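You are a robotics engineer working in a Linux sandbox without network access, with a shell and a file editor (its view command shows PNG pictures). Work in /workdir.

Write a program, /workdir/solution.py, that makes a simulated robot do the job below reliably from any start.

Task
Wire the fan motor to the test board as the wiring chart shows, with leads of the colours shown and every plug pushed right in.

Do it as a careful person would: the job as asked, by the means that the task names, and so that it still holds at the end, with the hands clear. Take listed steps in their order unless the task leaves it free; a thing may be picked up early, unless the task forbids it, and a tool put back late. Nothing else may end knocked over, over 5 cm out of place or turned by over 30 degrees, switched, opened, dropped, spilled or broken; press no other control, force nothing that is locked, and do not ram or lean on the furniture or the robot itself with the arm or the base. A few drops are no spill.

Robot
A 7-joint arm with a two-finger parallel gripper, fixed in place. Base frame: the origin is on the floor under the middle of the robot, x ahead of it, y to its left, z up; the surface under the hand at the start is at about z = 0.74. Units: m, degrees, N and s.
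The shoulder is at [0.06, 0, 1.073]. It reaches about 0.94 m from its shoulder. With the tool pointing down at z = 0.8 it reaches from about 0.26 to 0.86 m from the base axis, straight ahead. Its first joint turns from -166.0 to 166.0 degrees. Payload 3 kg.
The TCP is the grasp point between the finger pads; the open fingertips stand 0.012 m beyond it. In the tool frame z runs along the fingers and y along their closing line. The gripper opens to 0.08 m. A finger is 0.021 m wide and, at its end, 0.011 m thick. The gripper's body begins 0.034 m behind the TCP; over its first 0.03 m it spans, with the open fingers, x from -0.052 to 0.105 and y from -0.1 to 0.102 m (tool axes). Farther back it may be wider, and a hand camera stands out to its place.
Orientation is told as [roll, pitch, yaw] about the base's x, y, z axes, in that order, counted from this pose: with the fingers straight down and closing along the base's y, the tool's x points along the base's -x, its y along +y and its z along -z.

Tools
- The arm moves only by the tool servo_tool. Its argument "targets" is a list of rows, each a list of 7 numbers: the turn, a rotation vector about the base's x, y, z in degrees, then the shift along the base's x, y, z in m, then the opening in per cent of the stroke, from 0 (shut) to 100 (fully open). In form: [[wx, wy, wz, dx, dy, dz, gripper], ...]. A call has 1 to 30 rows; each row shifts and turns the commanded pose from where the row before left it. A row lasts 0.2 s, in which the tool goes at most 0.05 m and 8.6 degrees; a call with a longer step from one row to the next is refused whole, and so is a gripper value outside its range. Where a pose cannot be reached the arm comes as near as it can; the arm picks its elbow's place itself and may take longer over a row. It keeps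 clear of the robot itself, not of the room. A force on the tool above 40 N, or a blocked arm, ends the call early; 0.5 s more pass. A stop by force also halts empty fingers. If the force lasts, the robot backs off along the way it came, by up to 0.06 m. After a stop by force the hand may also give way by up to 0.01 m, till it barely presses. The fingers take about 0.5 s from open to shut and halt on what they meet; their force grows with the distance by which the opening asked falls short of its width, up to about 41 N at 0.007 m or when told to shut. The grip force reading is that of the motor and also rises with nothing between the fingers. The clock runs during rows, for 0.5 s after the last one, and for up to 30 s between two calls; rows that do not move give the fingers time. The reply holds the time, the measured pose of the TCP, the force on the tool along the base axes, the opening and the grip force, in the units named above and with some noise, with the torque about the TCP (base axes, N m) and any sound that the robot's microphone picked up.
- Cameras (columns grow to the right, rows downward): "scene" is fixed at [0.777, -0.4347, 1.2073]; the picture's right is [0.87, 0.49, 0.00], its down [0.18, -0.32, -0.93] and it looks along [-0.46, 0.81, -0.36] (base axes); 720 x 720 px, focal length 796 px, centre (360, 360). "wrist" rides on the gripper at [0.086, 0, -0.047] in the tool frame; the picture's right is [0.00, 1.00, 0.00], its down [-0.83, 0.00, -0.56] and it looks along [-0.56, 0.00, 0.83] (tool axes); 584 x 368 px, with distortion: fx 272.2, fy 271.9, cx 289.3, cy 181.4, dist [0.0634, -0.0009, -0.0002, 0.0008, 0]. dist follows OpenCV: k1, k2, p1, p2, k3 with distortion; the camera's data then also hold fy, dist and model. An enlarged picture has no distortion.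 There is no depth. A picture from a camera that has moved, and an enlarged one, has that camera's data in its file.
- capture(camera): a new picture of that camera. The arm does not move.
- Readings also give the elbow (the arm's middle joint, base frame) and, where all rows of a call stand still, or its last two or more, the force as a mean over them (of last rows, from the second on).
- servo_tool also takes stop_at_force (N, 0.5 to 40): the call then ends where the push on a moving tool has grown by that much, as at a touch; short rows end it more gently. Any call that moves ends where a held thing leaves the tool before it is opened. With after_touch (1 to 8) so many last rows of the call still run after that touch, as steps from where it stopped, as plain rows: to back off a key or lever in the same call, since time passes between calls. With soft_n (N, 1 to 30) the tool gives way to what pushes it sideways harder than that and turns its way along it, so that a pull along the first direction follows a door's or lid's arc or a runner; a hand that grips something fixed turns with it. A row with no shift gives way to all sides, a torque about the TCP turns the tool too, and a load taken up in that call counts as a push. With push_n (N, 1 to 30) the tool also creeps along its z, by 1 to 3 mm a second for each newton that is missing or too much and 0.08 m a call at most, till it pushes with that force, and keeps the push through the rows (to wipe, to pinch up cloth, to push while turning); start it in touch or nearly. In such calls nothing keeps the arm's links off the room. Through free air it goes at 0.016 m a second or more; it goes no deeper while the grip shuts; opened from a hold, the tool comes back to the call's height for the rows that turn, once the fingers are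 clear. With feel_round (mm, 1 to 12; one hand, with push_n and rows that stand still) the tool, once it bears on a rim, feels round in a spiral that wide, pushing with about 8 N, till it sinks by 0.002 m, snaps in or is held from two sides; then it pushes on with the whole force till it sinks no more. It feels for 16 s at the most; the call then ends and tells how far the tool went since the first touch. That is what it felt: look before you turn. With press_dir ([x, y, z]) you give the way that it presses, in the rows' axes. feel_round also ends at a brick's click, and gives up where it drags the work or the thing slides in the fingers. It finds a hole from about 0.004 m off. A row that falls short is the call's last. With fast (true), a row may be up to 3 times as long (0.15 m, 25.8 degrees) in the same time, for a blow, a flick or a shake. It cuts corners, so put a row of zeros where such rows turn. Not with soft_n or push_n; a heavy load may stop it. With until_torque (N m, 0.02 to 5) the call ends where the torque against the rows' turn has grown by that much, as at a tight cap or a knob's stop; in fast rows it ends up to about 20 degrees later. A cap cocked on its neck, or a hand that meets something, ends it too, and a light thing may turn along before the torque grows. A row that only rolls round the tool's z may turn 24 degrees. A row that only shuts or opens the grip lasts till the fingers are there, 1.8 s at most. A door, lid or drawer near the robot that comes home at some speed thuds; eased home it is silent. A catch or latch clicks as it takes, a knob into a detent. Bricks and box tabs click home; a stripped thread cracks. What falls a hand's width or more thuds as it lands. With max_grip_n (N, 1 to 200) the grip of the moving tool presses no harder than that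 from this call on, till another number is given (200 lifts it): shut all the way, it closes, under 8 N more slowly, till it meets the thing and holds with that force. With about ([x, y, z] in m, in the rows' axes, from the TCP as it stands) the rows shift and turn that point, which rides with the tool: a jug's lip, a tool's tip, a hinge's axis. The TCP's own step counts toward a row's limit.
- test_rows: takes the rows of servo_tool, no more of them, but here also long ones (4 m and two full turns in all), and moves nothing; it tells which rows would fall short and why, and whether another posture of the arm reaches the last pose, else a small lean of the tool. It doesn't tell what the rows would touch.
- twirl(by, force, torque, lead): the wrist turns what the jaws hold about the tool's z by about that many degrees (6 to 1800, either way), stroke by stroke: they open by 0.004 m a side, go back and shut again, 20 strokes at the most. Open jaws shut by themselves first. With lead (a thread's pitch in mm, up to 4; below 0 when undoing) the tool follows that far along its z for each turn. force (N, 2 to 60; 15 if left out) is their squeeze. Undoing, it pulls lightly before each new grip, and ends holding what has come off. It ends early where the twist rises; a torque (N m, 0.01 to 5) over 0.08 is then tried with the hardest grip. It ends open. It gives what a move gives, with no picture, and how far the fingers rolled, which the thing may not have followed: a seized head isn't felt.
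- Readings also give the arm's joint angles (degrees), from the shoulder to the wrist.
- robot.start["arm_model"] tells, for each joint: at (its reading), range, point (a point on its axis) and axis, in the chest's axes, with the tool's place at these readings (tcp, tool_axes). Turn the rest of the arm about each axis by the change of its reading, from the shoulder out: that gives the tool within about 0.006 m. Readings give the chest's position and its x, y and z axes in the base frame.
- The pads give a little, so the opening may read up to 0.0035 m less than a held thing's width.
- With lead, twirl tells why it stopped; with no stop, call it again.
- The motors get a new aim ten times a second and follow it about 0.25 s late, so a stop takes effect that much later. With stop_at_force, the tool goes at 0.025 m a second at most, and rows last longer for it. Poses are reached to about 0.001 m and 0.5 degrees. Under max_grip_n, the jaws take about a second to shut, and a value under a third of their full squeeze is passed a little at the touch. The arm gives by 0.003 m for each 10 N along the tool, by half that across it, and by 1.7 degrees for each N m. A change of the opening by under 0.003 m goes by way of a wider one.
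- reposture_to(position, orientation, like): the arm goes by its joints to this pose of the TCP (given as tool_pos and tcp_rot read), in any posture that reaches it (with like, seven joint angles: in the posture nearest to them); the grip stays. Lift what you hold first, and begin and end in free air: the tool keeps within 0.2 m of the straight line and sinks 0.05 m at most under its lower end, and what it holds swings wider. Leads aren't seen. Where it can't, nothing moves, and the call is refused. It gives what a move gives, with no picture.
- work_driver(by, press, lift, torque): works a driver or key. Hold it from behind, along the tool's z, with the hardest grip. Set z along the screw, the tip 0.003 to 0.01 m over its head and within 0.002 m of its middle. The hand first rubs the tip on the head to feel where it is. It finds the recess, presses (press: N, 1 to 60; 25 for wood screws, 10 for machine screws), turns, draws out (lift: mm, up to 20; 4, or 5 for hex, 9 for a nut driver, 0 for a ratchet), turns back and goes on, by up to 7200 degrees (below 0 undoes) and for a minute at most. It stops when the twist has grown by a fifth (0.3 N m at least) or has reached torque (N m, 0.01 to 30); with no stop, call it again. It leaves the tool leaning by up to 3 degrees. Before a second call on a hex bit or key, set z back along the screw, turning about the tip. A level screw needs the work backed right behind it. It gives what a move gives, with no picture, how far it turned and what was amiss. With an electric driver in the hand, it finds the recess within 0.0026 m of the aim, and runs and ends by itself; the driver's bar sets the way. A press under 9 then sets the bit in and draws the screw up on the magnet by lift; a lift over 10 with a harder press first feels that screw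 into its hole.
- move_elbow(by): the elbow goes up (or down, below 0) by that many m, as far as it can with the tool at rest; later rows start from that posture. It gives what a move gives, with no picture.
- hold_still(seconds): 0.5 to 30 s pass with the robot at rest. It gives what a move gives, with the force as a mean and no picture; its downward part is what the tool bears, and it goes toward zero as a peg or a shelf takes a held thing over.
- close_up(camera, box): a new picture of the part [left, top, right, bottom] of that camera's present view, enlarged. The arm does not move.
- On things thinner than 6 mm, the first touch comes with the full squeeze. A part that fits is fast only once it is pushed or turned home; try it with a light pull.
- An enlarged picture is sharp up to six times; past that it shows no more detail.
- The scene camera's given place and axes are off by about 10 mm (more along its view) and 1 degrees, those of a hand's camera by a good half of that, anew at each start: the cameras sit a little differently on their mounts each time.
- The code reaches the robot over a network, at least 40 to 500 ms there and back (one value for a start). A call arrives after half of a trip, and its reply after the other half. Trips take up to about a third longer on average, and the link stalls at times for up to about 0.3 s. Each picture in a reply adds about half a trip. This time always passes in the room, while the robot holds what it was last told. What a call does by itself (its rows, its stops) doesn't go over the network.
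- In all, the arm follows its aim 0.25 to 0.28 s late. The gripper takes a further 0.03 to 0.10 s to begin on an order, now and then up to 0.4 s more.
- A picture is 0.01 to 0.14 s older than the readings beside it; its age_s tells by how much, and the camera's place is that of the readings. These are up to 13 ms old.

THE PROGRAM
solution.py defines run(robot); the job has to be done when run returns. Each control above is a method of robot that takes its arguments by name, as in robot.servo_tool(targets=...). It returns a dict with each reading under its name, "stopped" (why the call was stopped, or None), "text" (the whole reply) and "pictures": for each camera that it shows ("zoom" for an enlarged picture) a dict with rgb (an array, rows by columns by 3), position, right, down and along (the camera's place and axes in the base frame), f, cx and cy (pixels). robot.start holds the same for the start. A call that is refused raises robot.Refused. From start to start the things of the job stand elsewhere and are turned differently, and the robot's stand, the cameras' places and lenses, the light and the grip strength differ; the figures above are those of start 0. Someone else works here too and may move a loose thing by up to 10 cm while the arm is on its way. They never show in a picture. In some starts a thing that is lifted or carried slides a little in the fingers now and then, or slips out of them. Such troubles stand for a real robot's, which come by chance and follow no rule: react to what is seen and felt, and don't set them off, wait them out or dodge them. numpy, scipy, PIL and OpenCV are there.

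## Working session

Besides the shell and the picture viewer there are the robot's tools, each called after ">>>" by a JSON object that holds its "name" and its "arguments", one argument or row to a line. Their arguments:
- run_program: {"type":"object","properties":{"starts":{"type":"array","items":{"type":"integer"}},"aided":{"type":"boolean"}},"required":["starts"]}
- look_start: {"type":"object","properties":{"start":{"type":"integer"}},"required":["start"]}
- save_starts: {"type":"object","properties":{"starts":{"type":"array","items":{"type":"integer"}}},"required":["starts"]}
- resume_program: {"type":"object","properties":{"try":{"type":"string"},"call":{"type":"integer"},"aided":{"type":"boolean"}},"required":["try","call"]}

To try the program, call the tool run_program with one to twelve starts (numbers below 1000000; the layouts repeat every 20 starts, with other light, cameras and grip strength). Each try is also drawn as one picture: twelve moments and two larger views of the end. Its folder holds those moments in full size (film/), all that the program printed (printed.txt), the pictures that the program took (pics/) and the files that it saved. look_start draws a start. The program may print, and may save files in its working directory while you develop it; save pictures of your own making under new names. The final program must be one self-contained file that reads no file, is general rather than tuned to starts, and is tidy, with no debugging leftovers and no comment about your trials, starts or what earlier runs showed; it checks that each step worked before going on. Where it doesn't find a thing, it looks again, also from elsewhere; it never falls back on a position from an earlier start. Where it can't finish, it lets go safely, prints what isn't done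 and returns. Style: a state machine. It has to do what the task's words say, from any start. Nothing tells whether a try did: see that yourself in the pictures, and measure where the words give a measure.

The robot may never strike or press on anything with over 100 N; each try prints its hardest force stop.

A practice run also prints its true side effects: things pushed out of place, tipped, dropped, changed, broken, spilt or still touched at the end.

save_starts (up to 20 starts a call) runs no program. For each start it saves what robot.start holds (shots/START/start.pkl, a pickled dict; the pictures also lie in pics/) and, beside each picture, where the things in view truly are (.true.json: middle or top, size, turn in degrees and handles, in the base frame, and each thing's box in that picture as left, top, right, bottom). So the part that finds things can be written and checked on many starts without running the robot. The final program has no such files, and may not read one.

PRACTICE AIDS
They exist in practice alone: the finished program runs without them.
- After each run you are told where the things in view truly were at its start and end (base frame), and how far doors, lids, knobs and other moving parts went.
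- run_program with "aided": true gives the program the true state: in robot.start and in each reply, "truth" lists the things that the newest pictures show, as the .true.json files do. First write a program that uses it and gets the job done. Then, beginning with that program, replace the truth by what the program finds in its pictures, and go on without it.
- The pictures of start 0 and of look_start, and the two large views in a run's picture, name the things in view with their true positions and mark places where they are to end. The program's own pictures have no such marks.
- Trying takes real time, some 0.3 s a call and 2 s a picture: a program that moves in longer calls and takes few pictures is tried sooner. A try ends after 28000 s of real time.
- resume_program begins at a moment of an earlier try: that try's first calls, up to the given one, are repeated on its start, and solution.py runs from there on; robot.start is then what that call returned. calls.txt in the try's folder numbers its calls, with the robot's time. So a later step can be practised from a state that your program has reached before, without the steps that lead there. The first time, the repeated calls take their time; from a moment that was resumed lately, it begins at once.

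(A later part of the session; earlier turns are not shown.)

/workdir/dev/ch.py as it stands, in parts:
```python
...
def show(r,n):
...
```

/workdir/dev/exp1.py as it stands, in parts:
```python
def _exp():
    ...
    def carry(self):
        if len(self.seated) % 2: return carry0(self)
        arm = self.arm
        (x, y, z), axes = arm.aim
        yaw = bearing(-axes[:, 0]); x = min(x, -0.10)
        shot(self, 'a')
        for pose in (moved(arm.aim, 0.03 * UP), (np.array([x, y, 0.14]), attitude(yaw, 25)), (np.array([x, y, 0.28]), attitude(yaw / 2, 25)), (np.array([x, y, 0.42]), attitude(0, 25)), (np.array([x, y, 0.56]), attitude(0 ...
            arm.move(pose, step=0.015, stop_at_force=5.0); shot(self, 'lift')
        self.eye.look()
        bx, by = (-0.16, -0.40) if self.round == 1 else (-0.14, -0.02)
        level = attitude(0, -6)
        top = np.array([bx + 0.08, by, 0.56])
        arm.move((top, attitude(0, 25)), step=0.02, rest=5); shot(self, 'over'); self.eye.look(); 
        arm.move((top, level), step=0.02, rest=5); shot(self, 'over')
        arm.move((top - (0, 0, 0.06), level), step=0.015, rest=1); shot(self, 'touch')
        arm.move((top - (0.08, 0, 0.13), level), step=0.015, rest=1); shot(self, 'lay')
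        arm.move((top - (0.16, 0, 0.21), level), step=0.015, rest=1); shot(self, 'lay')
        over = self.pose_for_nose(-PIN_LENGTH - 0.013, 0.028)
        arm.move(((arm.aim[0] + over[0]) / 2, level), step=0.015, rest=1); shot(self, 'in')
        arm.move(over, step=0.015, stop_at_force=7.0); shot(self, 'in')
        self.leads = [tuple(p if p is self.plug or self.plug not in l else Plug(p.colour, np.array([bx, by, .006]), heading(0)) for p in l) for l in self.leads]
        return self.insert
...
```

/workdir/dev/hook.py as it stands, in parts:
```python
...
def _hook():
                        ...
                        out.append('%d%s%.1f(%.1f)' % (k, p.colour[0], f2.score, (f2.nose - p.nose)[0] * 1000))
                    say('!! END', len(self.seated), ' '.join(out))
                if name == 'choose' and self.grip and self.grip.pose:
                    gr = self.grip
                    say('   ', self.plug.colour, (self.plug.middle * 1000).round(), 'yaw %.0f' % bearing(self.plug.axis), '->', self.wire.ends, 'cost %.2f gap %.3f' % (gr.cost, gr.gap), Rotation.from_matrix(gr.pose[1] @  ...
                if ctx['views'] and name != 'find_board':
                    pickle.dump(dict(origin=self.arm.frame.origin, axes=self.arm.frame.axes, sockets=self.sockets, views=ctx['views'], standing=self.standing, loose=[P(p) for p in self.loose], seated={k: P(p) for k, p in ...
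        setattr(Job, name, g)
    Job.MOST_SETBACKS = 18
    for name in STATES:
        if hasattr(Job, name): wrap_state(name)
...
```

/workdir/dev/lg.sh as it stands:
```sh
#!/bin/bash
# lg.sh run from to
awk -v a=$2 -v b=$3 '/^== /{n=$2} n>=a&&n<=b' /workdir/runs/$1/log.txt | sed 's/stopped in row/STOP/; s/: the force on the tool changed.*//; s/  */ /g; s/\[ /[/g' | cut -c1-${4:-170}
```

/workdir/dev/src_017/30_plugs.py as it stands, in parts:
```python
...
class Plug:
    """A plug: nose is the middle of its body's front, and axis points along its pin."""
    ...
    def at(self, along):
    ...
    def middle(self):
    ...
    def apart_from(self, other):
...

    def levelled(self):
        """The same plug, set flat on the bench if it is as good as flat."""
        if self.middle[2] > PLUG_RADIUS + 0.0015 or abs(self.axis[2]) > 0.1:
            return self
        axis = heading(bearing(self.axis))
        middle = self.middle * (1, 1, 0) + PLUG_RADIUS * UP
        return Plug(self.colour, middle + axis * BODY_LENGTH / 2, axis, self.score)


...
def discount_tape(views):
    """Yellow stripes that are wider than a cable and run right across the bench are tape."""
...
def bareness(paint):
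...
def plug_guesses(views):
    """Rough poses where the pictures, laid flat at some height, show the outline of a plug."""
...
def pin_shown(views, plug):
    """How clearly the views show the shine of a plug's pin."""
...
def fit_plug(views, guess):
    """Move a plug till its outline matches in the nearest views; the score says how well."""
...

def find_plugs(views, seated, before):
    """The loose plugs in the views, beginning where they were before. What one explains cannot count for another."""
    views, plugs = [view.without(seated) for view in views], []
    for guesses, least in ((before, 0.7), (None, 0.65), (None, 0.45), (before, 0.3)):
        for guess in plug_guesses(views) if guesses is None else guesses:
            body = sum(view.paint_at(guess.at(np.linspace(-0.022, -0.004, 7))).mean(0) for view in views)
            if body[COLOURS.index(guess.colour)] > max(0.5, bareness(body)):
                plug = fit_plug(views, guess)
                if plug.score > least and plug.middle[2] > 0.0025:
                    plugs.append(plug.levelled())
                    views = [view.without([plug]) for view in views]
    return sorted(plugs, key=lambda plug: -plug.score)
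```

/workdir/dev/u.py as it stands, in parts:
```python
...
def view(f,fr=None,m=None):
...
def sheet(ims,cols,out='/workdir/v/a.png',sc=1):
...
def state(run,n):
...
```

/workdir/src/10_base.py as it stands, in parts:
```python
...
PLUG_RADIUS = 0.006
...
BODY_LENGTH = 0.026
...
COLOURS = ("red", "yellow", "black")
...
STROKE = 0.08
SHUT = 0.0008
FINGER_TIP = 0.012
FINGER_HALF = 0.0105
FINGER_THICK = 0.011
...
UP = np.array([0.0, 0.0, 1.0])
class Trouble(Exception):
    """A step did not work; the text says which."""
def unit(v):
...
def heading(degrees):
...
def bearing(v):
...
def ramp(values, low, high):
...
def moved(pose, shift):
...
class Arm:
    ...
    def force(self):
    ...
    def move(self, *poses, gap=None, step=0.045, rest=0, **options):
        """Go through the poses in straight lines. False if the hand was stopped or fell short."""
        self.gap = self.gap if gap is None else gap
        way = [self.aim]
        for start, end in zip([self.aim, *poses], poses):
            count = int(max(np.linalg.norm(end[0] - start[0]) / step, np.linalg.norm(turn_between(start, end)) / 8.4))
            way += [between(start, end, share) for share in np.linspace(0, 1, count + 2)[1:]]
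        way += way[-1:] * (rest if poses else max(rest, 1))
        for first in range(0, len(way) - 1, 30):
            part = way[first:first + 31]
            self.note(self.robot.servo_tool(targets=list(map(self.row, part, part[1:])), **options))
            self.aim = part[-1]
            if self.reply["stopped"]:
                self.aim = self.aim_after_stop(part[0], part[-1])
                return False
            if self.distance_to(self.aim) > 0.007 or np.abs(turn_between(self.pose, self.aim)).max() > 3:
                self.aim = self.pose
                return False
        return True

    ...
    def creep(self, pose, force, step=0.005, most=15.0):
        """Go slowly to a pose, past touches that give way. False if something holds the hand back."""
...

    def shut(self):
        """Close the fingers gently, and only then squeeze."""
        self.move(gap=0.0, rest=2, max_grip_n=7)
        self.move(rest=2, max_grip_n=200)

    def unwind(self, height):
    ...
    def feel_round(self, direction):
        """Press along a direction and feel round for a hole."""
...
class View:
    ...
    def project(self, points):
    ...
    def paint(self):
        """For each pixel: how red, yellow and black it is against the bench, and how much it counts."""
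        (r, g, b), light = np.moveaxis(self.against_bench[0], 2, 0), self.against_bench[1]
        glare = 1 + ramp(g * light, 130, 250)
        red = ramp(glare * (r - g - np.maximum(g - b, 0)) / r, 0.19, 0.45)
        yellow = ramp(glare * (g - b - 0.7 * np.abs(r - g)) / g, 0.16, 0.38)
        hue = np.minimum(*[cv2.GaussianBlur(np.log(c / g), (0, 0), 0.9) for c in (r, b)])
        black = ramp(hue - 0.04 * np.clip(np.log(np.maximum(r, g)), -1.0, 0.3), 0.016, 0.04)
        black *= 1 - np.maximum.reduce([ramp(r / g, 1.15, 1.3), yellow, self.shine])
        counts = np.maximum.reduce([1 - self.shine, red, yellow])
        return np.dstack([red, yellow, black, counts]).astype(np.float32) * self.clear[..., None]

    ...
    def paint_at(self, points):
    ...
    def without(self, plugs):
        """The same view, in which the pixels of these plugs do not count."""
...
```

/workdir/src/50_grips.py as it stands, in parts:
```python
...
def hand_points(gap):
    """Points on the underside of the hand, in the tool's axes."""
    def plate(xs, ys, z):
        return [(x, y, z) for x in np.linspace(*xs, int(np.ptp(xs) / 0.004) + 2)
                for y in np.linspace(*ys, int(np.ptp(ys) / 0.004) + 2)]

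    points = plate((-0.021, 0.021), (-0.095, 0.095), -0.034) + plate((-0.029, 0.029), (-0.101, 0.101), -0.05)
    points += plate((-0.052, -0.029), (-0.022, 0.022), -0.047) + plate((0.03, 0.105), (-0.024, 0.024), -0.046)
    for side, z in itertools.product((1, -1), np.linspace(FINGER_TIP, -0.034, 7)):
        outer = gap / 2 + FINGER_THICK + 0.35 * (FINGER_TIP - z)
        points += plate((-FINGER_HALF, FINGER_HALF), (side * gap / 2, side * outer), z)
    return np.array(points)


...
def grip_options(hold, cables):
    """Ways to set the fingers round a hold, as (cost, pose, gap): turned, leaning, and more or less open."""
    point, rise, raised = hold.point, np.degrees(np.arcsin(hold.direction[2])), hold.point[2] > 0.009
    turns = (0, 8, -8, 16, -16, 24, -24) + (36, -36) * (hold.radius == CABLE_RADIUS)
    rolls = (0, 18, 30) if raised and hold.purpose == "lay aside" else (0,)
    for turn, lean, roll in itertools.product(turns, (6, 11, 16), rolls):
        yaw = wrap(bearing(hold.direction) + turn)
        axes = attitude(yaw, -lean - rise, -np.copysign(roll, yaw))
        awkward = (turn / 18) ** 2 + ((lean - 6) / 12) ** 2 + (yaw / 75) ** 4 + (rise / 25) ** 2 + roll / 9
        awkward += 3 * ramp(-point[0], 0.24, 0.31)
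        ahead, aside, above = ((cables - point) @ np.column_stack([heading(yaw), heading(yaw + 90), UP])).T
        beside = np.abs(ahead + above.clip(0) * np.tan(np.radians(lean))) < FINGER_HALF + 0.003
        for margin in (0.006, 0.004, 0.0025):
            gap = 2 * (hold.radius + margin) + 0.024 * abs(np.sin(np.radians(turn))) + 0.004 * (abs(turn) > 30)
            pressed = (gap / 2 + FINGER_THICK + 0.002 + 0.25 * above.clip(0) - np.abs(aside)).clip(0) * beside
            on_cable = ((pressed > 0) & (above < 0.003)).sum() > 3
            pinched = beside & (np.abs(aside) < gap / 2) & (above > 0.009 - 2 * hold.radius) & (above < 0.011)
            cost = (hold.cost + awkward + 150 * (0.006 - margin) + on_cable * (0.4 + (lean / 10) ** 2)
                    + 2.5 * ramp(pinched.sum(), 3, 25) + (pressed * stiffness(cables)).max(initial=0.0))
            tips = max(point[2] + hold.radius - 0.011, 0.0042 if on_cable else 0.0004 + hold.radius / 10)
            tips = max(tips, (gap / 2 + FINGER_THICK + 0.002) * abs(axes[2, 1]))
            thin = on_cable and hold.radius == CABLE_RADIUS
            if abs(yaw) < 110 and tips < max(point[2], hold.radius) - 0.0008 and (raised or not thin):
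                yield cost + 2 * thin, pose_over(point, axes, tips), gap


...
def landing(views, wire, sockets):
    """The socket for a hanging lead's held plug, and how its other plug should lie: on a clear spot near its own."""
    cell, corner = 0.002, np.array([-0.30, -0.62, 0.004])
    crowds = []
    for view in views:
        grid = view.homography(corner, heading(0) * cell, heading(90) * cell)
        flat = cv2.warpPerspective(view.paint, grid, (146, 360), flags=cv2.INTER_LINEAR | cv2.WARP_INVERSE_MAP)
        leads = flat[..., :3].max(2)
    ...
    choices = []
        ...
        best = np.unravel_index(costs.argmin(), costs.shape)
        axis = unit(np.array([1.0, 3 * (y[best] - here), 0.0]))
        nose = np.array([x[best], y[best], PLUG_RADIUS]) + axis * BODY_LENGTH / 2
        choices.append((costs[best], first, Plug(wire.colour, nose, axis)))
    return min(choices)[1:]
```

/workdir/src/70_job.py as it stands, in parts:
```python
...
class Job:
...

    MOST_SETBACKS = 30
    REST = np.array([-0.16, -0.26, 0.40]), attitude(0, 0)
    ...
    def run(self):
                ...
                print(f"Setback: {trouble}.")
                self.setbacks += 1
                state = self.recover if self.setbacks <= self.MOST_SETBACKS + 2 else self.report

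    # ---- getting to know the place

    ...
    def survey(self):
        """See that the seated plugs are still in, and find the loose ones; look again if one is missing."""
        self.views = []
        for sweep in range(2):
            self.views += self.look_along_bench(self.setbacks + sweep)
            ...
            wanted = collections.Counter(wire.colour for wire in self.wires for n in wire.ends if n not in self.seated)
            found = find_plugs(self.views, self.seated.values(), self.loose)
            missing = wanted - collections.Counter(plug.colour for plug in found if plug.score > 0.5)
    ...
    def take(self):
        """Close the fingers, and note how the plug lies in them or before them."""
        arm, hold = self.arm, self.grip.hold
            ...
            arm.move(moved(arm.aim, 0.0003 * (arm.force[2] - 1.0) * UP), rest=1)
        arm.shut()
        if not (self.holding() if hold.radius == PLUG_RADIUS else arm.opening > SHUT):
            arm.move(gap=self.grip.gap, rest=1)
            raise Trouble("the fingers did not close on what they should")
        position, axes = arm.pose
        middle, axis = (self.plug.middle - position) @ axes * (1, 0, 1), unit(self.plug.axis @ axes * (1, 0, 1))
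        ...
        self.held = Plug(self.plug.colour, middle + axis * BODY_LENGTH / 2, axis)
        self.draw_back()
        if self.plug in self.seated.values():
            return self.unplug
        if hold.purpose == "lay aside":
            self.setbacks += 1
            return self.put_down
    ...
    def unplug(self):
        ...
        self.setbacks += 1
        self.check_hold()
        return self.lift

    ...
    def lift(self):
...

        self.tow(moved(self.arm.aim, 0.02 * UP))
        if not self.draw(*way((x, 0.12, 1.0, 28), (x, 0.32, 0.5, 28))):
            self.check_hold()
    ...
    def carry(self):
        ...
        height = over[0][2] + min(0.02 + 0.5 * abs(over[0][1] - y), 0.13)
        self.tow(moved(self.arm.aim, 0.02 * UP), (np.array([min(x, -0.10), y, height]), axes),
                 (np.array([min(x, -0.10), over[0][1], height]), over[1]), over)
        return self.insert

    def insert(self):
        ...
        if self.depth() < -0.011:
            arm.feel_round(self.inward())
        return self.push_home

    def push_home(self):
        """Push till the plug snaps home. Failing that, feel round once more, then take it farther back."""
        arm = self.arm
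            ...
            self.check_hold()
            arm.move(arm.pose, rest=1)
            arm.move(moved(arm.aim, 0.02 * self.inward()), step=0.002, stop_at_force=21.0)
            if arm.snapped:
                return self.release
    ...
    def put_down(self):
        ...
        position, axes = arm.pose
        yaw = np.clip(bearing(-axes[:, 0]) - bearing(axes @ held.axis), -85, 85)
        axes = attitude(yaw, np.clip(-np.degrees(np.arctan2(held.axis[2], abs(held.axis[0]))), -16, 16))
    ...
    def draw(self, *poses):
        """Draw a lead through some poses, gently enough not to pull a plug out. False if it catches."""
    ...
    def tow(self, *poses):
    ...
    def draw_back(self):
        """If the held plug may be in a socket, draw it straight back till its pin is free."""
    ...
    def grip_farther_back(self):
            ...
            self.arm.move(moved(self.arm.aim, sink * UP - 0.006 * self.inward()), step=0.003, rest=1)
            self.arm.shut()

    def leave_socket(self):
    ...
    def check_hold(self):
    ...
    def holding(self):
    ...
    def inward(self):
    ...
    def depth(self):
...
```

```bash
cd /workdir; cat > dev/t1.py <<'E'
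import sys,time
from u import *
import u
def cases():
    yield from (('019_start149',n) for n in (140,151,173,184))
    for r in ('019_start144','019_start146','019_start150','019_start152','018_start153','018_start157'):
        fs=sorted(glob.glob('../runs/%s/s*_survey.pkl'%r))
        for k in (0,8): yield r,int(fs[k].split('/')[-1][1:4])
for r,n in cases():
    d=state(r,n);vs=d['views'];discount_tape(vs)
    F=find_plugs(vs,d['seated'].values(),[])
    old=[p for p in d['loose'] if p.colour!='red']
    print(r[9:],n,len(d['loose']),len(F),' '.join('%s%.2f(%s)'%(p.colour[0],p.score,next(('%.2f %.1f'%(q.score,1000*q.apart_from(p)) for q in old if q.colour==p.colour and q.apart_from(p)<.006),'new %d,%d;%d'%(*(p.middle[:2]*1000),bearing(p.axis)))) for p in F if p.colour!='red'))
E
python3 - <<'E'
def sub(f,a,b):
    s=open(f).read();assert s.count(a)==1,(f,a,s.count(a));open(f,'w').write(s.replace(a,b))
sub('src/10_base.py','''        counts = np.maximum.reduce([1 - self.shine, red, yellow])
''','''        tinged_shade = ramp(-hue, 0.03, 0.08) * ramp(-g, -0.8, -0.65)
        counts = np.maximum.reduce([(1 - self.shine) * (1 - tinged_shade), red, yellow])
''')
E
cd dev; time python3 t1.py
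```

```text
149 140 4 4 y0.83(0.85 0.1) y0.79(0.77 0.3)
149 151 4 5 y0.81(0.82 0.1) y0.76(0.76 0.2) y0.46(new -102,-387;-16)
149 173 3 4 y0.72(0.68 0.5) y0.49(new -126,-274;38)
149 184 4 4 b0.56(new -123,-297;21) y0.52(0.75 2.9)
144 4 14 14 y0.87(0.88 0.1) y0.87(0.83 0.5) y0.84(0.84 0.4) y0.81(0.81 0.1) b0.78(0.75 0.2) b0.73(0.71 0.3)
144 78 7 7 y0.87(0.88 0.3) y0.76(0.77 0.5)
146 4 14 14 y0.88(0.89 0.0) y0.87(0.87 0.0) y0.85(0.85 0.1) y0.82(0.82 0.0) b0.78(0.79 0.0) b0.76(0.76 0.0)
146 76 7 7 y0.90(0.90 0.0) b0.74(0.75 0.0) b0.71(0.55 0.0) y0.64(0.64 0.1) y0.60(0.56 0.2)
150 4 14 14 y0.89(0.90 0.1) y0.89(0.90 0.1) y0.87(0.87 0.1) y0.85(0.86 0.1) b0.83(0.83 0.0) b0.82(0.82 0.0)
150 73 11 11 y0.89(0.90 0.0) y0.89(0.89 0.1) y0.85(0.85 0.1) b0.80(0.80 0.0) b0.79(0.78 0.0)
152 4 14 14 y0.84(0.84 0.0) b0.82(0.82 0.0) y0.81(0.82 0.1) y0.81(0.81 0.0) y0.79(0.80 0.0) b0.78(0.78 0.0)
152 75 8 8 y0.82(0.83 0.0) b0.79(0.79 0.0) b0.79(0.78 0.0) y0.52(0.47 0.5)
153 4 14 14 y0.87(0.87 0.0) y0.86(0.86 0.0) y0.86(0.85 0.1) y0.86(0.87 0.0) b0.76(0.75 0.0) b0.72(0.73 0.0)
153 74 8 8 y0.87(0.86 0.1) y0.87(0.87 0.2) b0.73(0.71 0.1) b0.57(0.57 0.9)
157 4 14 14 y0.88(0.88 0.0) y0.86(0.87 0.0) y0.83(0.83 0.1) y0.81(0.82 0.0) b0.79(0.79 0.0) b0.78(0.78 0.0)
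157 74 8 8 b0.81(0.77 0.0) b0.66(0.66 0.1)
real	1m3.089s
user	1m14.974s
sys	0m1.120s
```

```bash
cd /workdir; python3 - <<'E'
def sub(f,a,b):
    s=open(f).read();assert s.count(a)==1,(f,a,s.count(a));open(f,'w').write(s.replace(a,b))
sub('src/10_base.py','''        tinged_shade = ramp(-hue, 0.03, 0.08) * ramp(-g, -0.8, -0.65)
        counts = np.maximum.reduce([(1 - self.shine) * (1 - tinged_shade), red, yellow])
''','''        tinged = ramp(r / g, 1.06, 1.12) * ramp(-g, -0.8, -0.65) * (1 - np.maximum(red, yellow))
        black = np.maximum(black, 0.7 * tinged)
        counts = np.maximum.reduce([1 - self.shine, red, yellow])
''')
E
cd dev; time python3 t1.py
```

```text
149 140 4 4 y0.85(0.85 0.0) y0.77(0.77 0.0)
149 151 4 4 y0.82(0.82 0.0) y0.77(0.76 0.0)
149 173 3 3 y0.70(0.68 0.0)
149 184 4 3 b0.64(new -123,-297;21)
144 4 14 14 y0.88(0.88 0.0) y0.84(0.84 0.0) y0.84(0.83 0.0) y0.82(0.81 0.0) b0.77(0.75 0.0) b0.71(0.71 0.0)
144 78 7 7 y0.88(0.88 0.0) y0.76(0.77 0.2)
146 4 14 14 y0.89(0.89 0.0) y0.87(0.87 0.0) y0.85(0.85 0.0) y0.82(0.82 0.0) b0.79(0.79 0.0) b0.76(0.76 0.0)
146 76 7 7 y0.91(0.90 0.0) b0.74(0.75 0.0) b0.70(0.55 0.0) y0.64(0.64 0.0) y0.55(0.56 0.2)
150 4 14 14 y0.90(0.90 0.0) y0.90(0.90 0.0) y0.87(0.87 0.0) y0.86(0.86 0.0) b0.83(0.83 0.0) b0.82(0.82 0.0)
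150 73 11 11 y0.90(0.90 0.0) y0.89(0.89 0.0) y0.85(0.85 0.0) b0.79(0.80 0.0) b0.78(0.78 0.1)
152 4 14 14 y0.84(0.84 0.0) b0.82(0.82 0.0) y0.82(0.82 0.0) y0.81(0.81 0.0) y0.80(0.80 0.0) b0.78(0.78 0.0)
152 75 8 8 y0.83(0.83 0.0) b0.79(0.79 0.0) b0.78(0.78 0.0) y0.47(0.47 0.0)
153 4 14 14 y0.87(0.87 0.0) y0.87(0.87 0.0) y0.86(0.86 0.0) y0.85(0.85 0.0) b0.76(0.75 0.1) b0.75(0.73 0.1)
153 74 8 8 y0.87(0.86 0.0) y0.87(0.87 0.0) b0.73(0.71 0.1) b0.65(0.57 1.1)
157 4 14 14 y0.88(0.88 0.0) y0.87(0.87 0.0) y0.84(0.83 0.0) y0.82(0.82 0.0) b0.79(0.79 0.0) b0.78(0.78 0.0)
157 74 8 8 b0.81(0.77 0.0) b0.67(0.66 0.3)
real	0m51.797s
user	1m2.439s
sys	0m0.992s
```

```bash
cd /workdir; cat > dev/t2.py <<'E'
from o2 import *
ims=[]
for n,g in ((140,(-0.100,-0.397,-28)),(151,(-0.102,-0.402,-24)),(173,(-0.122,-0.283,24)),(184,(-0.122,-0.292,12))):
    d=state('019_start149',n);vs=d['views'];discount_tape(vs)
    vs=[v.without(d['seated'].values()) for v in vs]
    v2=[v.without([p for p in d['loose'] if p.score>.6]) for v in vs]
    G=[p for p in plug_guesses(v2) if p.colour=='black']
    print(n,[((p.middle*1000).round(),round(bearing(p.axis)),round(float(p.score),2),round(float(fit_plug(v2,p).score),2)) for p in G][:4])
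    m=np.array([g[0],g[1],.006]);p=Plug('black',m+heading(g[2])*.013,heading(g[2]));f=fit_plug(v2,p);print('   ',(f.middle*1000).round(),bearing(f.axis),f.score,pin_shown(v2,f))
    if n in (151,173):
      for v in sorted(v2,key=lambda v:np.linalg.norm(v.position-m))[:4]:
        c=v.project(m).astype(int);sl=np.s_[max(c[1]-35,0):c[1]+35,max(c[0]-35,0):c[0]+35]
        P=v.paint[sl];ims+= [v.rgb[sl],((np.dstack([P[...,0]+P[...,1],P[...,1],P[...,2]])+.3*(1-P[...,3:])).clip(0,1)*255).astype(np.uint8)]
sheet(ims,4,sc=3)
E
cd dev; python3 t2.py
```

```text
140 [(array([-102., -404.,   14.]), 180, 0.64, 0.45), (array([ -96., -406.,    6.]), -168, 0.64, 0.23), (array([ -92., -400.,    6.]), 120, 0.61, 0.25), (array([-110., -396.,    6.]), 36, 0.59, 0.28)]
    [ -98. -401.    6.] -29.4285194511282 0.6447239552937396 0.76326835
151 [(array([-114., -392.,   14.]), 12, 0.62, 0.37), (array([-108., -402.,    6.]), 36, 0.61, 0.29), (array([-122., -402.,   14.]), -36, 0.61, 0.24), (array([-100., -408.,    6.]), 60, 0.59, 0.27)]
    [-103. -403.    6.] -28.574569303271712 0.5955548057641911 0.79602736
173 [(array([-120., -280.,    6.]), 60, 0.69, 0.45)]
    [-124. -284.    6.] 33.574244855591594 0.5760357124793003 0.58620346
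184 [(array([-122., -298.,    6.]), 24, 0.68, 0.64), (array([-136., -304.,    6.]), 12, 0.53, 0.31)]
    [-124. -294.    3.] -7.250654340223808 0.24142057238591086 0.01001965
```

View /workdir/v/a.png

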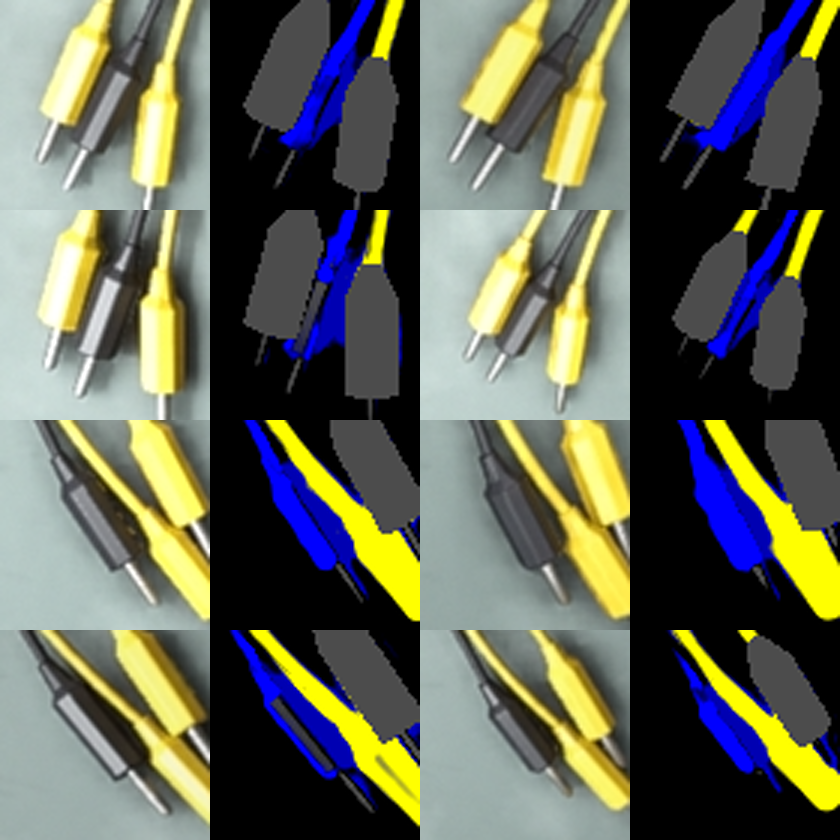

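```bash
cd /workdir; python3 - <<'E'
def sub(f,a,b):
    s=open(f).read();assert s.count(a)==1,(f,a,s.count(a));open(f,'w').write(s.replace(a,b))
sub('src/30_plugs.py','''def find_plugs(views, seated, before):
    """The loose plugs in the views, beginning where they were before. What one explains cannot count for another."""
    views, plugs = [view.without(seated) for view in views], []
    for guesses, least in ((before, 0.7), (None, 0.65), (None, 0.45), (before, 0.3)):
        for guess in plug_guesses(views) if guesses is None else guesses:
            body = sum(view.paint_at(guess.at(np.linspace(-0.022, -0.004, 7))).mean(0) for view in views)
            if body[COLOURS.index(guess.colour)] > max(0.5, bareness(body)):
                plug = fit_plug(views, guess)
''','''def find_plugs(views, seated, before, thorough):
    """The loose plugs in the views, beginning where they were before. What one explains cannot count for another."""
    views, plugs = [view.without(seated) for view in views], []
    rounds = (before, 0.7, 1), (None, 0.65, 1), (None, 0.45, 12 if thorough else 1), (before, 0.3, 1)
    for guesses, least, turns in rounds:
        for guess in plug_guesses(views) if guesses is None else guesses:
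            body = sum(view.paint_at(guess.at(np.linspace(-0.022, -0.004, 7))).mean(0) for view in views)
            if body[COLOURS.index(guess.colour)] > max(0.5, bareness(body)):
                fits = [fit_plug(views, guess.turned(360 * k / turns)) for k in range(turns)]
                plug = max(fits, key=lambda fit: fit.score)
''')
sub('src/30_plugs.py','''    def levelled(self):
''','''    def turned(self, degrees):
        axis = Rotation.from_euler("z", degrees, degrees=True).apply(self.axis)
        return Plug(self.colour, self.middle + axis * BODY_LENGTH / 2, axis, self.score)

    def levelled(self):
''')
sub('src/70_job.py','find_plugs(self.views, self.seated.values(), self.loose)','find_plugs(self.views, self.seated.values(), self.loose, thorough=sweep > 0)')
E
cat > dev/t1.py <<'E'
import sys,time
from u import *
for f in sorted(glob.glob('../runs/01[3-9]_*/s*_survey.pkl')):
    if os.path.getsize(f)<7e6: continue
    r,n=f.split('/')[2],int(f.split('/')[-1][1:4])
    if r=='017_start133' and n>130: continue
    d=state(r,n);vs=d['views'];discount_tape(vs);t=time.time()
    F=find_plugs(vs,d['seated'].values(),[],True)
    old=d['loose']
    s=' '.join('%s%.2f(%d,%d,%d;%d)'%(p.colour[0],p.score,*(p.middle*1000),bearing(p.axis)) for p in F if not any(q.colour==p.colour and q.apart_from(p)<.005 and q.axis@p.axis>.9 for q in old))
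    m=' '.join('%s%.2f(%d,%d,%d;%d)'%(p.colour[0],p.score,*(p.middle*1000),bearing(p.axis)) for p in old if not any(q.colour==p.colour and q.apart_from(p)<.005 and q.axis@p.axis>.9 for q in F))
    print(r[9:],n,'%.0fs'%(time.time()-t),14-len(d['seated']),len(old),len(F),'new',s,'| lost',m,flush=True)
E
cd dev; time python3 t1.py
```

```text
120 148 21s 2 2 2 new  | lost 
126 4 18s 14 14 14 new  | lost 
129 106 24s 4 4 5 new y0.54(-158,-487,5;12) b0.46(-148,-290,7;16) | lost y0.53(-159,-487,6;-13)
131 109 16s 3 3 3 new  | lost 
131 118 16s 2 2 2 new  | lost 
127 2 17s 2 2 2 new  | lost 
133 117 46s 3 2 2 new  | lost 
133 126 46s 2 1 1 new  | lost 
133 128 43s 2 1 1 new  | lost 
133 130 48s 2 1 1 new  | lost 
143 4 19s 14 14 14 new  | lost 
153 68 7s 8 8 8 new  | lost 
146 70 14s 8 7 7 new  | lost 
146 76 17s 8 7 7 new  | lost 
146 131 10s 4 4 4 new  | lost 
146 161 9s 2 2 2 new  | lost 
147 134 18s 5 5 5 new  | lost 
147 139 16s 5 5 5 new  | lost 
147 154 23s 4 3 3 new  | lost 
147 160 19s 4 2 2 new  | lost 
147 167 21s 4 3 4 new y0.45(-84,-401,6;-30) | lost 
147 173 15s 4 4 3 new  | lost y0.49(-72,-420,10;-27)
147 179 14s 4 4 3 new  | lost y0.55(-72,-420,10;-28)
147 195 19s 3 3 3 new  | lost 
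147 200 14s 3 3 3 new  | lost 
147 207 14s 3 3 3 new  | lost 
Still running in the background as job /tmp/bash_jobs.1000/f9ea9bc1246f (pid 3958).
```

```bash
cd /workdir; dev/lg.sh 019_start151 139 142 140; dev/lg.sh 019_start150 17 21 140;  dev/lg.sh 019_start150 43 46 140; tail -22 /tmp/bash_jobs.1000/f9ea9bc1246f/stdout | tail -n +1 | awk 'NR>0' | grep -E '^(149|15)'
```

```text
== 139 choose t=1185 real=994
 red [-210. -209. 6.] yaw 86 -> (1, 5) cost 2.29 gap 0.027 [-0. -6. 78.] [-210. -212.6 14. ] entry [18. 10. 14.] plug in 0.0
== 140 approach t=1185 real=995
 t1191 p [-192.9 -199.9 104.2] aim-p [0.4 -2.6 0.8] [-0. -5.7 77.6] F [0.2 0.6 -0.1] op 0.0801 0.1 
== 141 reach t=1191 real=998
 t1193 p [-192.4 -200.9 77.5] aim-p [-0.1 -1.6 0.5] [0.1 -5.7 77.8] F [-0.1 -0. -0.1] op 0.0 22.6 
 t1196 p [-192.9 -201.6 27.4] aim-p [0.3 -2.5 1.1] [0.1 -5.7 77.7] F [0.5 0.4 -0.4] op 0.0 23.3 
 t1198 p [-209.8 -214. 28.5] aim-p [-0.2 -2.5 0.6] [0. -5.8 77.7] F [2.8 1.1 0.6] op 0.0 22.1 
 t1198 p [-205.9 -213.4 29.9] aim-p [-4.2 -3. -0.8] [-0.5 -6. 77.6] F [10.8 4. 1.5] op 0.0246 0.0 
!! Setback: the fingers have no room to open.
 t1200 p [-204. -211. 29.9] aim-p [-1.8 -2.4 0. ] [-0.8 -6. 77.3] F [7.2 2.4 1.1] op 0.0256 0.0 
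 t1203 p [-204. -210.4 89.4] aim-p [-1.9 -3. 0.6] [-0.9 -6. 77.4] F [7.6 2.5 -1.5] op 0.0259 0.0 
== 142 survey t=1203 real=1009
!! heard pop
!! heard pop
!! The plug has come out of socket 7.
!! # ends [6.5 13.9 99. ]
 r0.76(-211,-209,6;99) r0.60(-218,-145,6;-175) r0.59(-60,-218,8;17)
!! # B7(-60,-218,8;17)
== 17 reach t=185 real=127
 t188 p [-200.4 -145.2 78.9] aim-p [-0.5 -0.4 -0.9] [0.2 -10.2 -25.6] F [-0. 0.1 -0.2] op 0.0 25.5 
 t190 p [-201.5 -145.2 29.7] aim-p [0.1 -0.7 0.2] [0.3 -10.2 -25.6] F [-0.1 -0.2 -0.3] op 0.0 25.3 
 t192 p [-201.5 -145.2 29.8] aim-p [0.2 -0.8 0.1] [0.3 -10.2 -25.6] F [0.2 0.1 -0. ] op 0.0237 0.0 
 t194 p [-198.4 -146.8 17.5] aim-p [-0.1 -0.7 -0.7] [0.4 -10.2 -25.6] F [1.5 0.4 2.5] op 0.024 0.2 
== 18 take t=194 real=132
 t196 p [-198.4 -146.8 17.5] aim-p [-0.1 -0.7 -0.2] [0.4 -10.2 -25.6] F [0.7 0.6 3.1] op 0.024 0.8 
 t198 p [-198.3 -147.3 16.7] aim-p [-0.2 -0.2 0.6] [0.2 -10.3 -25.6] F [0.1 0.3 0.9] op 0.0112 11.8 
 t199 p [-198.3 -147.3 16.7] aim-p [-0.2 -0.2 0.6] [0.2 -10.3 -25.6] F [0.2 -0.2 -0. ] op 0.0108 32.8 
== 19 carry t=199 real=137
 t201 p [-198.9 -147.3 38.1] aim-p [0.4 -0.2 -0.8] [0.2 -10.3 -25.6] F [0.5 1.5 -0.8] op 0.0108 33.1 
 t206 p [-199.5 -146.8 138.3] aim-p [1. -0.7 0.1] [0.2 -10.2 -25.6] F [1.1 -0.3 0.5] op 0.0107 32.8 
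 t210 p [-199.2 -73.6 139.1] aim-p [0.7 -0.4 -0.7] [0.3 -6.3 -0.1] F [0.1 -0.5 -0.6] op 0.0107 33.3 
 t217 p [-47.2 -74. 80.5] aim-p [0.4 -0. 1.2] [0.3 -6.3 -0.1] F [-0.6 -0.5 -0.5] op 0.0107 32.8 
== 20 insert t=217 real=154
 t219 p [-48.1 -73.8 53.3] aim-p [0.3 -0.2 0.4] [0.3 -6.3 -0.1] F [-0.8 -0.6 0.2] op 0.0107 32.9 
 t221 p [-46.9 -73.8 53.2] aim-p [-0. -0.2 0.5] [0.3 -6.3 -0.1] F [-1.1 -0.6 -0.4] op 0.0107 33.8 STOP 2
 t222 p [-46.5 -73.8 52.9] aim-p [-0. -0.2 0.8] [0.3 -6.4 -0.1] F [-0.9 -0.1 0.1] op 0.0107 33.1 STOP 1
 t224 p [-46.1 -73.8 53. ] aim-p [-0.1 -0.2 0.7] [0.2 -6.1 0. ] F [-0.9 0.5 -0.2] op 0.0107 33.2 STOP 2
 t225 p [-45.7 -73.7 52.8] aim-p [-0.1 -0.3 0.9] [0.2 -6.2 0. ] F [-0.1 -0.4 0.5] op 0.0107 32.7 STOP 2
 t226 p [-45. -73.8 52.6] aim-p [-0. -0.2 1.2] [0.2 -6.1 -0.1] F [-0.1 -0.2 -0.4] op 0.0107 32.9 STOP 2
!! # F
!! depth -0.02048779095824073 
== 21 push_home t=244 real=178
 t245 p [-36.4 -78. 50.9] aim-p [0.1 -0.1 0. ] [-0.6 -6.4 -0.1] F [-7.9 -1. -0.1] op 0.0108 32.8 
 t248 p [-19.9 -76.6 49.3] aim-p [3.5 -1.5 1.6] [-0.2 -6.8 0.7] F [-17.7 -1.2 -0.1] op 0.0111 33.3 
 t250 p [-19.3 -76.3 49.5] aim-p [-0.6 -0.3 -0.2] [-0.1 -7. 0.7] F [-8.8 -2.2 -0.2] op 0.0111 33.3 
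!! # F
 t268 p [-19. -68.7 48.6] aim-p [0. 0. 0.] [2.8 -6.9 0.4] F [-5.5 -1.6 0.9] op 0.0111 33.1 
 t270 p [-18. -68.2 48.1] aim-p [-0. -0.5 0.5] [2.4 -7. 0.2] F [-4.1 -0. 0.9] op 0.0111 33.1 STOP 6
 t271 p [-17.9 -68.2 49. ] aim-p [-0.1 -0. -0.9] [2.4 -7. 0.2] F [-1.2 0.2 0.4] op 0.0111 33.0 
 t273 p [-17.8 -68.3 49.1] aim-p [-0.2 0.1 -1. ] [2.4 -7. 0.2] F [0.1 0.1 -0.1] op 0.0199 0.2 
 t274 p [-23.6 -68.4 52.4] aim-p [-0.4 0.2 -0.4] [2.4 -7. 0.2] F [-0.1 0.7 0.3] op 0.0199 0.0 
 t277 p [-23.6 -68.4 52.2] aim-p [-0.4 0.2 -0.2] [2.4 -7. 0.2] F [0. -0.1 0.2] op 0.0 18.4 
 t278 p [-23.6 -68.4 52.2] aim-p [-0.4 0.2 -0.2] [2.4 -7. 0.2] F [-0.2 0.1 -0.2] op 0.0 17.8 
!! depth -0.0076821408349041186 
!! Setback: the plug slipped from the fingers.
 t280 p [-23.7 -68.5 52.2] aim-p [0.1 0.1 0. ] [2.4 -7. 0.2] F [0.4 -0.3 0.9] op 0.0 17.6 
 t282 p [-24. -69.5 90.1] aim-p [0.4 1.1 -0.1] [2.4 -7. 0.2] F [0.2 -0.1 0.1] op 0.0 17.6 
== 43 take t=541 real=404
 t543 p [-177. -23.3 17.1] aim-p [-0.3 -0.9 -0.6] [0.3 -5.7 -79.5] F [0.9 -0.8 1.6] op 0.0124 7.0 
 t544 p [-177. -23.1 17.1] aim-p [-0.3 -1.1 -0.6] [0.4 -5.7 -79.5] F [0.9 -0.7 2.9] op 0.0115 32.8 
== 44 carry t=544 real=408
 t546 p [-176.3 -23.7 35.6] aim-p [-1. -0.6 0.9] [0.3 -5.7 -79.5] F [-0.6 -0.1 0.3] op 0.0115 32.5 
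 t550 p [-177. -22.8 109. ] aim-p [-0.3 -1.5 1.5] [0.3 -5.7 -79.5] F [0.2 -0.2 0.1] op 0.0115 32.8 
 t553 p [-176. -34.6 110.2] aim-p [-1.3 -2.4 0.3] [0.2 -5.4 -0.4] F [0.6 -0.3 0.8] op 0.0115 32.9 
 t559 p [-45.6 -36.1 84.4] aim-p [-1. -0.9 -0.3] [0.2 -5.4 0. ] F [-0.1 -0. -0.8] op 0.0115 32.6 
== 45 insert t=559 real=422
 t561 p [-45.7 -35.5 56.1] aim-p [-1.9 -1.5 0. ] [0.2 -5.4 0. ] F [0.5 0.4 -0.4] op 0.0115 32.4 
 t562 p [-41.8 -35.3 55.8] aim-p [-0.8 -1.7 0.3] [0.2 -5.4 0. ] F [-0.2 0.1 0.2] op 0.0115 32.7 
 t564 p [-37.5 -37.3 57.1] aim-p [-1. -1.4 -0.7] [0.2 -5.4 0. ] F [-0.1 0.7 -0.2] op 0.0115 32.3 
 t565 p [-33.5 -36.7 56. ] aim-p [0. -1.9 0.2] [0.2 -5.4 0. ] F [-1.9 -0.5 0.1] op 0.0115 32.4 STOP 3
!! # F
!! depth -0.01762098553015838 
== 46 push_home t=583 real=443
 t584 p [-33.2 -36.8 62.6] aim-p [0. 0. 0.] [0.3 -5.3 0.3] F [-10.3 2.2 1.3] op 0.0115 32.4 
 t587 p [-27.2 -37.3 55.4] aim-p [-0. 0.5 7.2] [-0.1 -4.5 0.3] F [-1.8 0.2 1. ] op 0.011 31.5 STOP 10
!! # SHORT
 .4, 35.8, 26.3] elbow: [0.1203, 0.2764, 1.2345] joints allow a turn about the tool's z of: [120.0, -270.0] chest position: [0.0002, -0.0, 1
 t588 p [-27.1 -37.6 47.8] aim-p [0. 0. 0.] [-0.6 -3.9 0.3] F [0.1 0.2 0.2] op 0.011 31.1 
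!! # F
 t607 p [-27. -32.3 51.8] aim-p [0. 0. 0.] [-0.8 -3.4 0.4] F [-7. -0.4 -1.5] op 0.011 30.6 
 t609 p [-26.7 -32. 51.3] aim-p [-0. -0.3 0.5] [-0.9 -3.4 0.3] F [-2.4 -1. 0. ] op 0.0113 32.1 STOP 5
 t610 p [-26.6 -31.5 50.9] aim-p [-0.1 -0.5 0.4] [-0.9 -3.4 0.3] F [-4.8 -0.9 0.7] op 0.0113 31.6 
 t613 p [-25.4 -30.4 50. ] aim-p [0. -1.6 1.3] [-1. -3.4 0.3] F [-4.7 -0.4 1.6] op 0.0113 32.0 STOP 6
!! depth -0.010154919074531499 
!! Setback: the plug did not go home in socket 2.
153 68 7s 8 8 8 new  | lost 
```

```bash
cd /workdir; python3 dev/sm.py runs/01[3-9]_* | grep -oE 'd-(1[0-9]|2[0-9])\.[0-9]S? +(F|SHORT| )* *d-?[0-9.]+S?( \| [a-z ]*)?' | sed 's/  */ /g' | sort | tr '\n' ';'; echo; cat /tmp/bash_jobs.1000/f9ea9bc1246f/stdout | tail -n +27
```

```text
d-10.1 F d-1.5S;d-10.3 F d-0.6S;d-10.3 F d-0.8S;d-10.3 F d-7.1S | ;d-10.5 F d-0.9S;d-10.5 F d-8.2S;d-10.5 d-5.2S;d-10.6 F d0.9S;d-10.9 F d-6.4S;d-15.7 d-0.4;d-15.9 d-0.6;d-15.9 d-0.7;d-16.2 d-0.3;d-16.2 d-1.2;d-16.3 d-0.1;d-16.6 d0.1;d-16.9 d-0.2;d-16.9 d-0.4;d-17.1 d-5.2;d-17.6 SHORT F d-10.2 | did not go home in socket ;d-18.1 d-1.4;d-18.4 d-1.7;d-20.5 F d-7.7 | slipped from the fingers;d-21.9 d-11.9;
147 216 13s 2 2 2 new  | lost 
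147 220 7s 2 2 2 new  | lost 
```

```bash
cd /workdir; for r in runs/01[3-9]_*; do python3 dev/sm.py $r | grep -oE 'd-(1[1-9]|2[0-9])\.[0-9]S? +(F|SHORT| )* *d-?[0-9.]+S?' | sed "s/  */ /g; s|^|${r:5:12} |"; done | tr '\n' ';'; kill -- -$(cat /tmp/bash_jobs.1000/f9ea9bc1246f/pid); cat /tmp/bash_jobs.1000/f9ea9bc1246f/stdout | tail -n +29
```

```text
013_start120 d-16.9 d-0.4;013_start120 d-15.7 d-0.4;013_start120 d-15.9 d-0.7;013_start120 d-18.1 d-1.4;013_start120 d-16.9 d-0.2;013_start121 d-16.6 d0.1;013_start121 d-15.9 d-0.6;013_start121 d-16.2 d-1.2;013_start122 d-16.3 d-0.1;013_start122 d-21.9 d-11.9;013_start122 d-18.4 d-1.7;013_start122 d-16.2 d-0.3;013_start123 d-17.1 d-5.2;019_start150 d-20.5 F d-7.7;019_start150 d-17.6 SHORT F d-10.2;
```

```bash
cd /workdir; python3 - <<'E'
def sub(f,a,b):
    s=open(f).read();assert s.count(a)==1,(f,a,s.count(a));open(f,'w').write(s.replace(a,b))
P,J,G,B='src/30_plugs.py','src/70_job.py','src/50_grips.py','src/10_base.py'
sub(P,'def find_plugs(views, seated, before, thorough):','def find_plugs(views, seated, before, elusive):')
sub(P,'''    rounds = (before, 0.7, 1), (None, 0.65, 1), (None, 0.45, 12 if thorough else 1), (before, 0.3, 1)
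    for guesses, least, turns in rounds:
''','''    for guesses, least, every_way in ((before, 0.7, ()), (None, 0.65, ()), (None, 0.45, elusive), (before, 0.3, ())):
''')
sub(P,'''                fits = [fit_plug(views, guess.turned(360 * k / turns)) for k in range(turns)]
                plug = max(fits, key=lambda fit: fit.score)
''','''                turns = range(0, 360, 30) if guess.colour in every_way else (0,)
                plug = max((fit_plug(views, guess.turned(turn)) for turn in turns), key=lambda fit: fit.score)
''')
sub(J,'''        self.views = []
        for sweep''','''        self.views, missing = [], ()
        for sweep''')
sub(J,'self.loose, thorough=sweep > 0)','self.loose, missing)')
# squeeze
sub(B,'''    def shut(self):
        """Close the fingers gently, and only then squeeze."""
        self.move(gap=0.0, rest=2, max_grip_n=7)
        self.move(rest=2, max_grip_n=200)
''','''    def squeeze(self, force=FULL_GRIP):
        self.move(gap=0.0, rest=2, max_grip_n=force)

    def give_way(self):
        """Go a little way with whatever pulls or pushes the hand sideways."""
        push = self.force.clip(-10, 10) * (1, 1, 0)
        self.move(self.pose, rest=1)
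        if np.linalg.norm(push) > 3.0:
            self.creep(moved(self.aim, 0.002 * push), 6.0)
''')
sub(B,'''        self.gap = self.gap if gap is None else gap
''','''        if gap is not None:
            self.gap, options = gap, {"max_grip_n": FULL_GRIP, **options}
''')
sub(B,'''SHUT = 0.0008
''','''SHUT = 0.0008
GENTLE_GRIP, FIRM_GRIP, FULL_GRIP = 7, 18, 200
''')
sub(J,'''        """Close the fingers, and note how the plug lies in them or before them."""''','''        """Close the fingers and note how the plug lies in them, or before them. Squeeze hard only off the bench."""''')
sub(J,'''        arm.shut()
        if not (self.holding() if hold.radius == PLUG_RADIUS else arm.opening > SHUT):
            arm.move(gap=self.grip.gap, rest=1)
            raise Trouble("the fingers did not close on what they should")
''','''        for force in (GENTLE_GRIP, FIRM_GRIP):
            arm.squeeze(force)
            if not (0.0102 < arm.opening < 0.0129 if hold.radius == PLUG_RADIUS else arm.opening > SHUT):
                arm.move(gap=self.grip.gap, rest=1)
                raise Trouble("the fingers did not close on what they should")
''')
sub(J,'''        self.draw_back()
        if self.plug in self.seated.values():
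''','''        self.draw_back()
        self.draw(moved(arm.aim, 0.02 * UP))
        arm.squeeze()
        if self.plug in self.seated.values():
''')
sub(J,'''        self.tow(moved(self.arm.aim, 0.02 * UP))
        if not self.draw(*way''','''        self.check_hold()
        if not self.draw(*way''')
sub(J,'''        self.setbacks += 1
        self.check_hold()
        return self.lift
''','''        self.setbacks += 1
        return self.lift
''')
sub(J,'''        self.tow(moved(self.arm.aim, 0.02 * UP), (np.array([min(x, -0.10), y, height]), axes),
                 (np.array([min(x, -0.10), over[0][1], height]), over[1]), over)
''','''        x = min(x, -0.10)
        self.check_hold()
        self.tow((np.array([x, y, height]), axes), (np.array([x, over[0][1], height]), over[1]), over)
''')
sub(J,'''            arm.shut()
            if self.holding():
                arm.move(moved''','''            arm.squeeze(GENTLE_GRIP)
            arm.squeeze()
            if self.holding():
                arm.move(moved''')
sub(J,'''            self.arm.shut()
''','''            self.arm.squeeze(GENTLE_GRIP)
            self.arm.squeeze()
''')
sub(J,'''        arm.move(arm.pose, rest=1)
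        arm.creep(moved(arm.aim, max(0.09 - arm.aim[0][2], 0.0) * UP), 6.0)
''','''        for height in (0.06, 0.11):
            arm.give_way()
            arm.creep(moved(arm.aim, max(height - arm.aim[0][2], 0.0) * UP), 6.0)
''')
sub(J,'''            arm.feel_round(self.inward())
        return self.push_home
''','''            arm.feel_round(self.inward())
        if self.depth() < -0.015 and not arm.snapped:
            raise Trouble(f"the pin did not find the hole of socket {self.socket}")
        return self.push_home
''')
sub(J,'bearing(axes @ held.axis), -85, 85)','bearing(axes @ held.axis), -90, 150)')
sub(J,'MOST_SETBACKS = 30','MOST_SETBACKS = 45')
sub(G,'(yaw / 75) ** 4 + (rise / 25) ** 2 + roll / 9\n        awkward += 3 *','(rise / 25) ** 2 + roll / 9\n        awkward += (yaw / (90 if yaw > 0 else 75)) ** 4 + 3 *')
sub(G,'if abs(yaw) < 110 and','if -105 < yaw < 135 and')
sub(G,'(-0.101, 0.101), -0.05)','(-0.104, 0.104), -0.05)')
sub(G,'''        axis = unit(np.array([1.0, 3 * (y[best] - here), 0.0]))
''','''        slant = max(4 * (abs(y[best] - here) - 0.10), -0.15)
        axis = unit(np.array([1.0, slant * np.sign(y[best] - here), 0.0]))
''')
E
sed -i 's/Job.MOST_SETBACKS = 18/Job.MOST_SETBACKS = 25/' dev/hook.py
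cat src/*.py dev/hook.py > solution.py; python3 -c "import solution"; awk 'length>120{print FILENAME": "FNR}' src/*.py; grep -n "shut()" src/*.py; dev/r <<'E'
from ch import *
for n in (140,151,173,184):
    d=state('019_start149',n);vs=d['views'];discount_tape(vs);t=time.time()
    F=find_plugs(vs,d['seated'].values(),d['loose'],['black'])
    print(n,'%.0fs'%(time.time()-t),' '.join('%s%.2f(%d,%d,%d;%d)'%(p.colour[0],p.score,*(p.middle*1000),bearing(p.axis)) for p in F))
for n in (33,39): show('019_start147',n)
show('019_start149',40)
E
```

```text
140 10s y0.85(-96,-382,6;-11) r0.84(-135,-83,7;-4) y0.77(-113,-407,6;-23) r0.62(-167,-54,6;74) b0.62(-96,-401,6;-31)
151 10s r0.84(-135,-83,7;-4) y0.83(-92,-386,6;-8) y0.77(-112,-411,6;-25) r0.63(-167,-54,6;75) b0.52(-105,-401,6;-29)
173 10s r0.84(-135,-83,7;-4) y0.70(-137,-263,6;30) r0.63(-167,-54,6;74) b0.57(-123,-283,6;33)
184 7s r0.84(-135,-83,7;-4) y0.75(-138,-289,6;16) b0.64(-123,-297,6;21) r0.64(-167,-54,6;74) y0.48(-124,-268,8;-132)
019_start147 33 0.6s red [-180. -106.    6.] -117 Wire(colour='red', ends=(2, 3)) 2.74 lay aside 2.5 [ 0. -6. 63.] [-180.5 -107.2   14. ] 0.024 [-1. -1. 14.]
019_start147 39 0.8s red [-108.  -75.    6.] -101 Wire(colour='red', ends=(2, 3)) 3.46 lay aside 2.7 [ -0. -11.  71.] [-110.9  -87.1   14.8] 0.027 [-1. -3. 14.]
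019_start149 40 0.4s red [-172. -133.    6.] -131 Wire(colour='red', ends=(2, 3)) 2.59 lay aside 2.5 [ 0. -6. 49.] [-172.9 -133.9   14. ] 0.024 [-1. -1. 14.]
```

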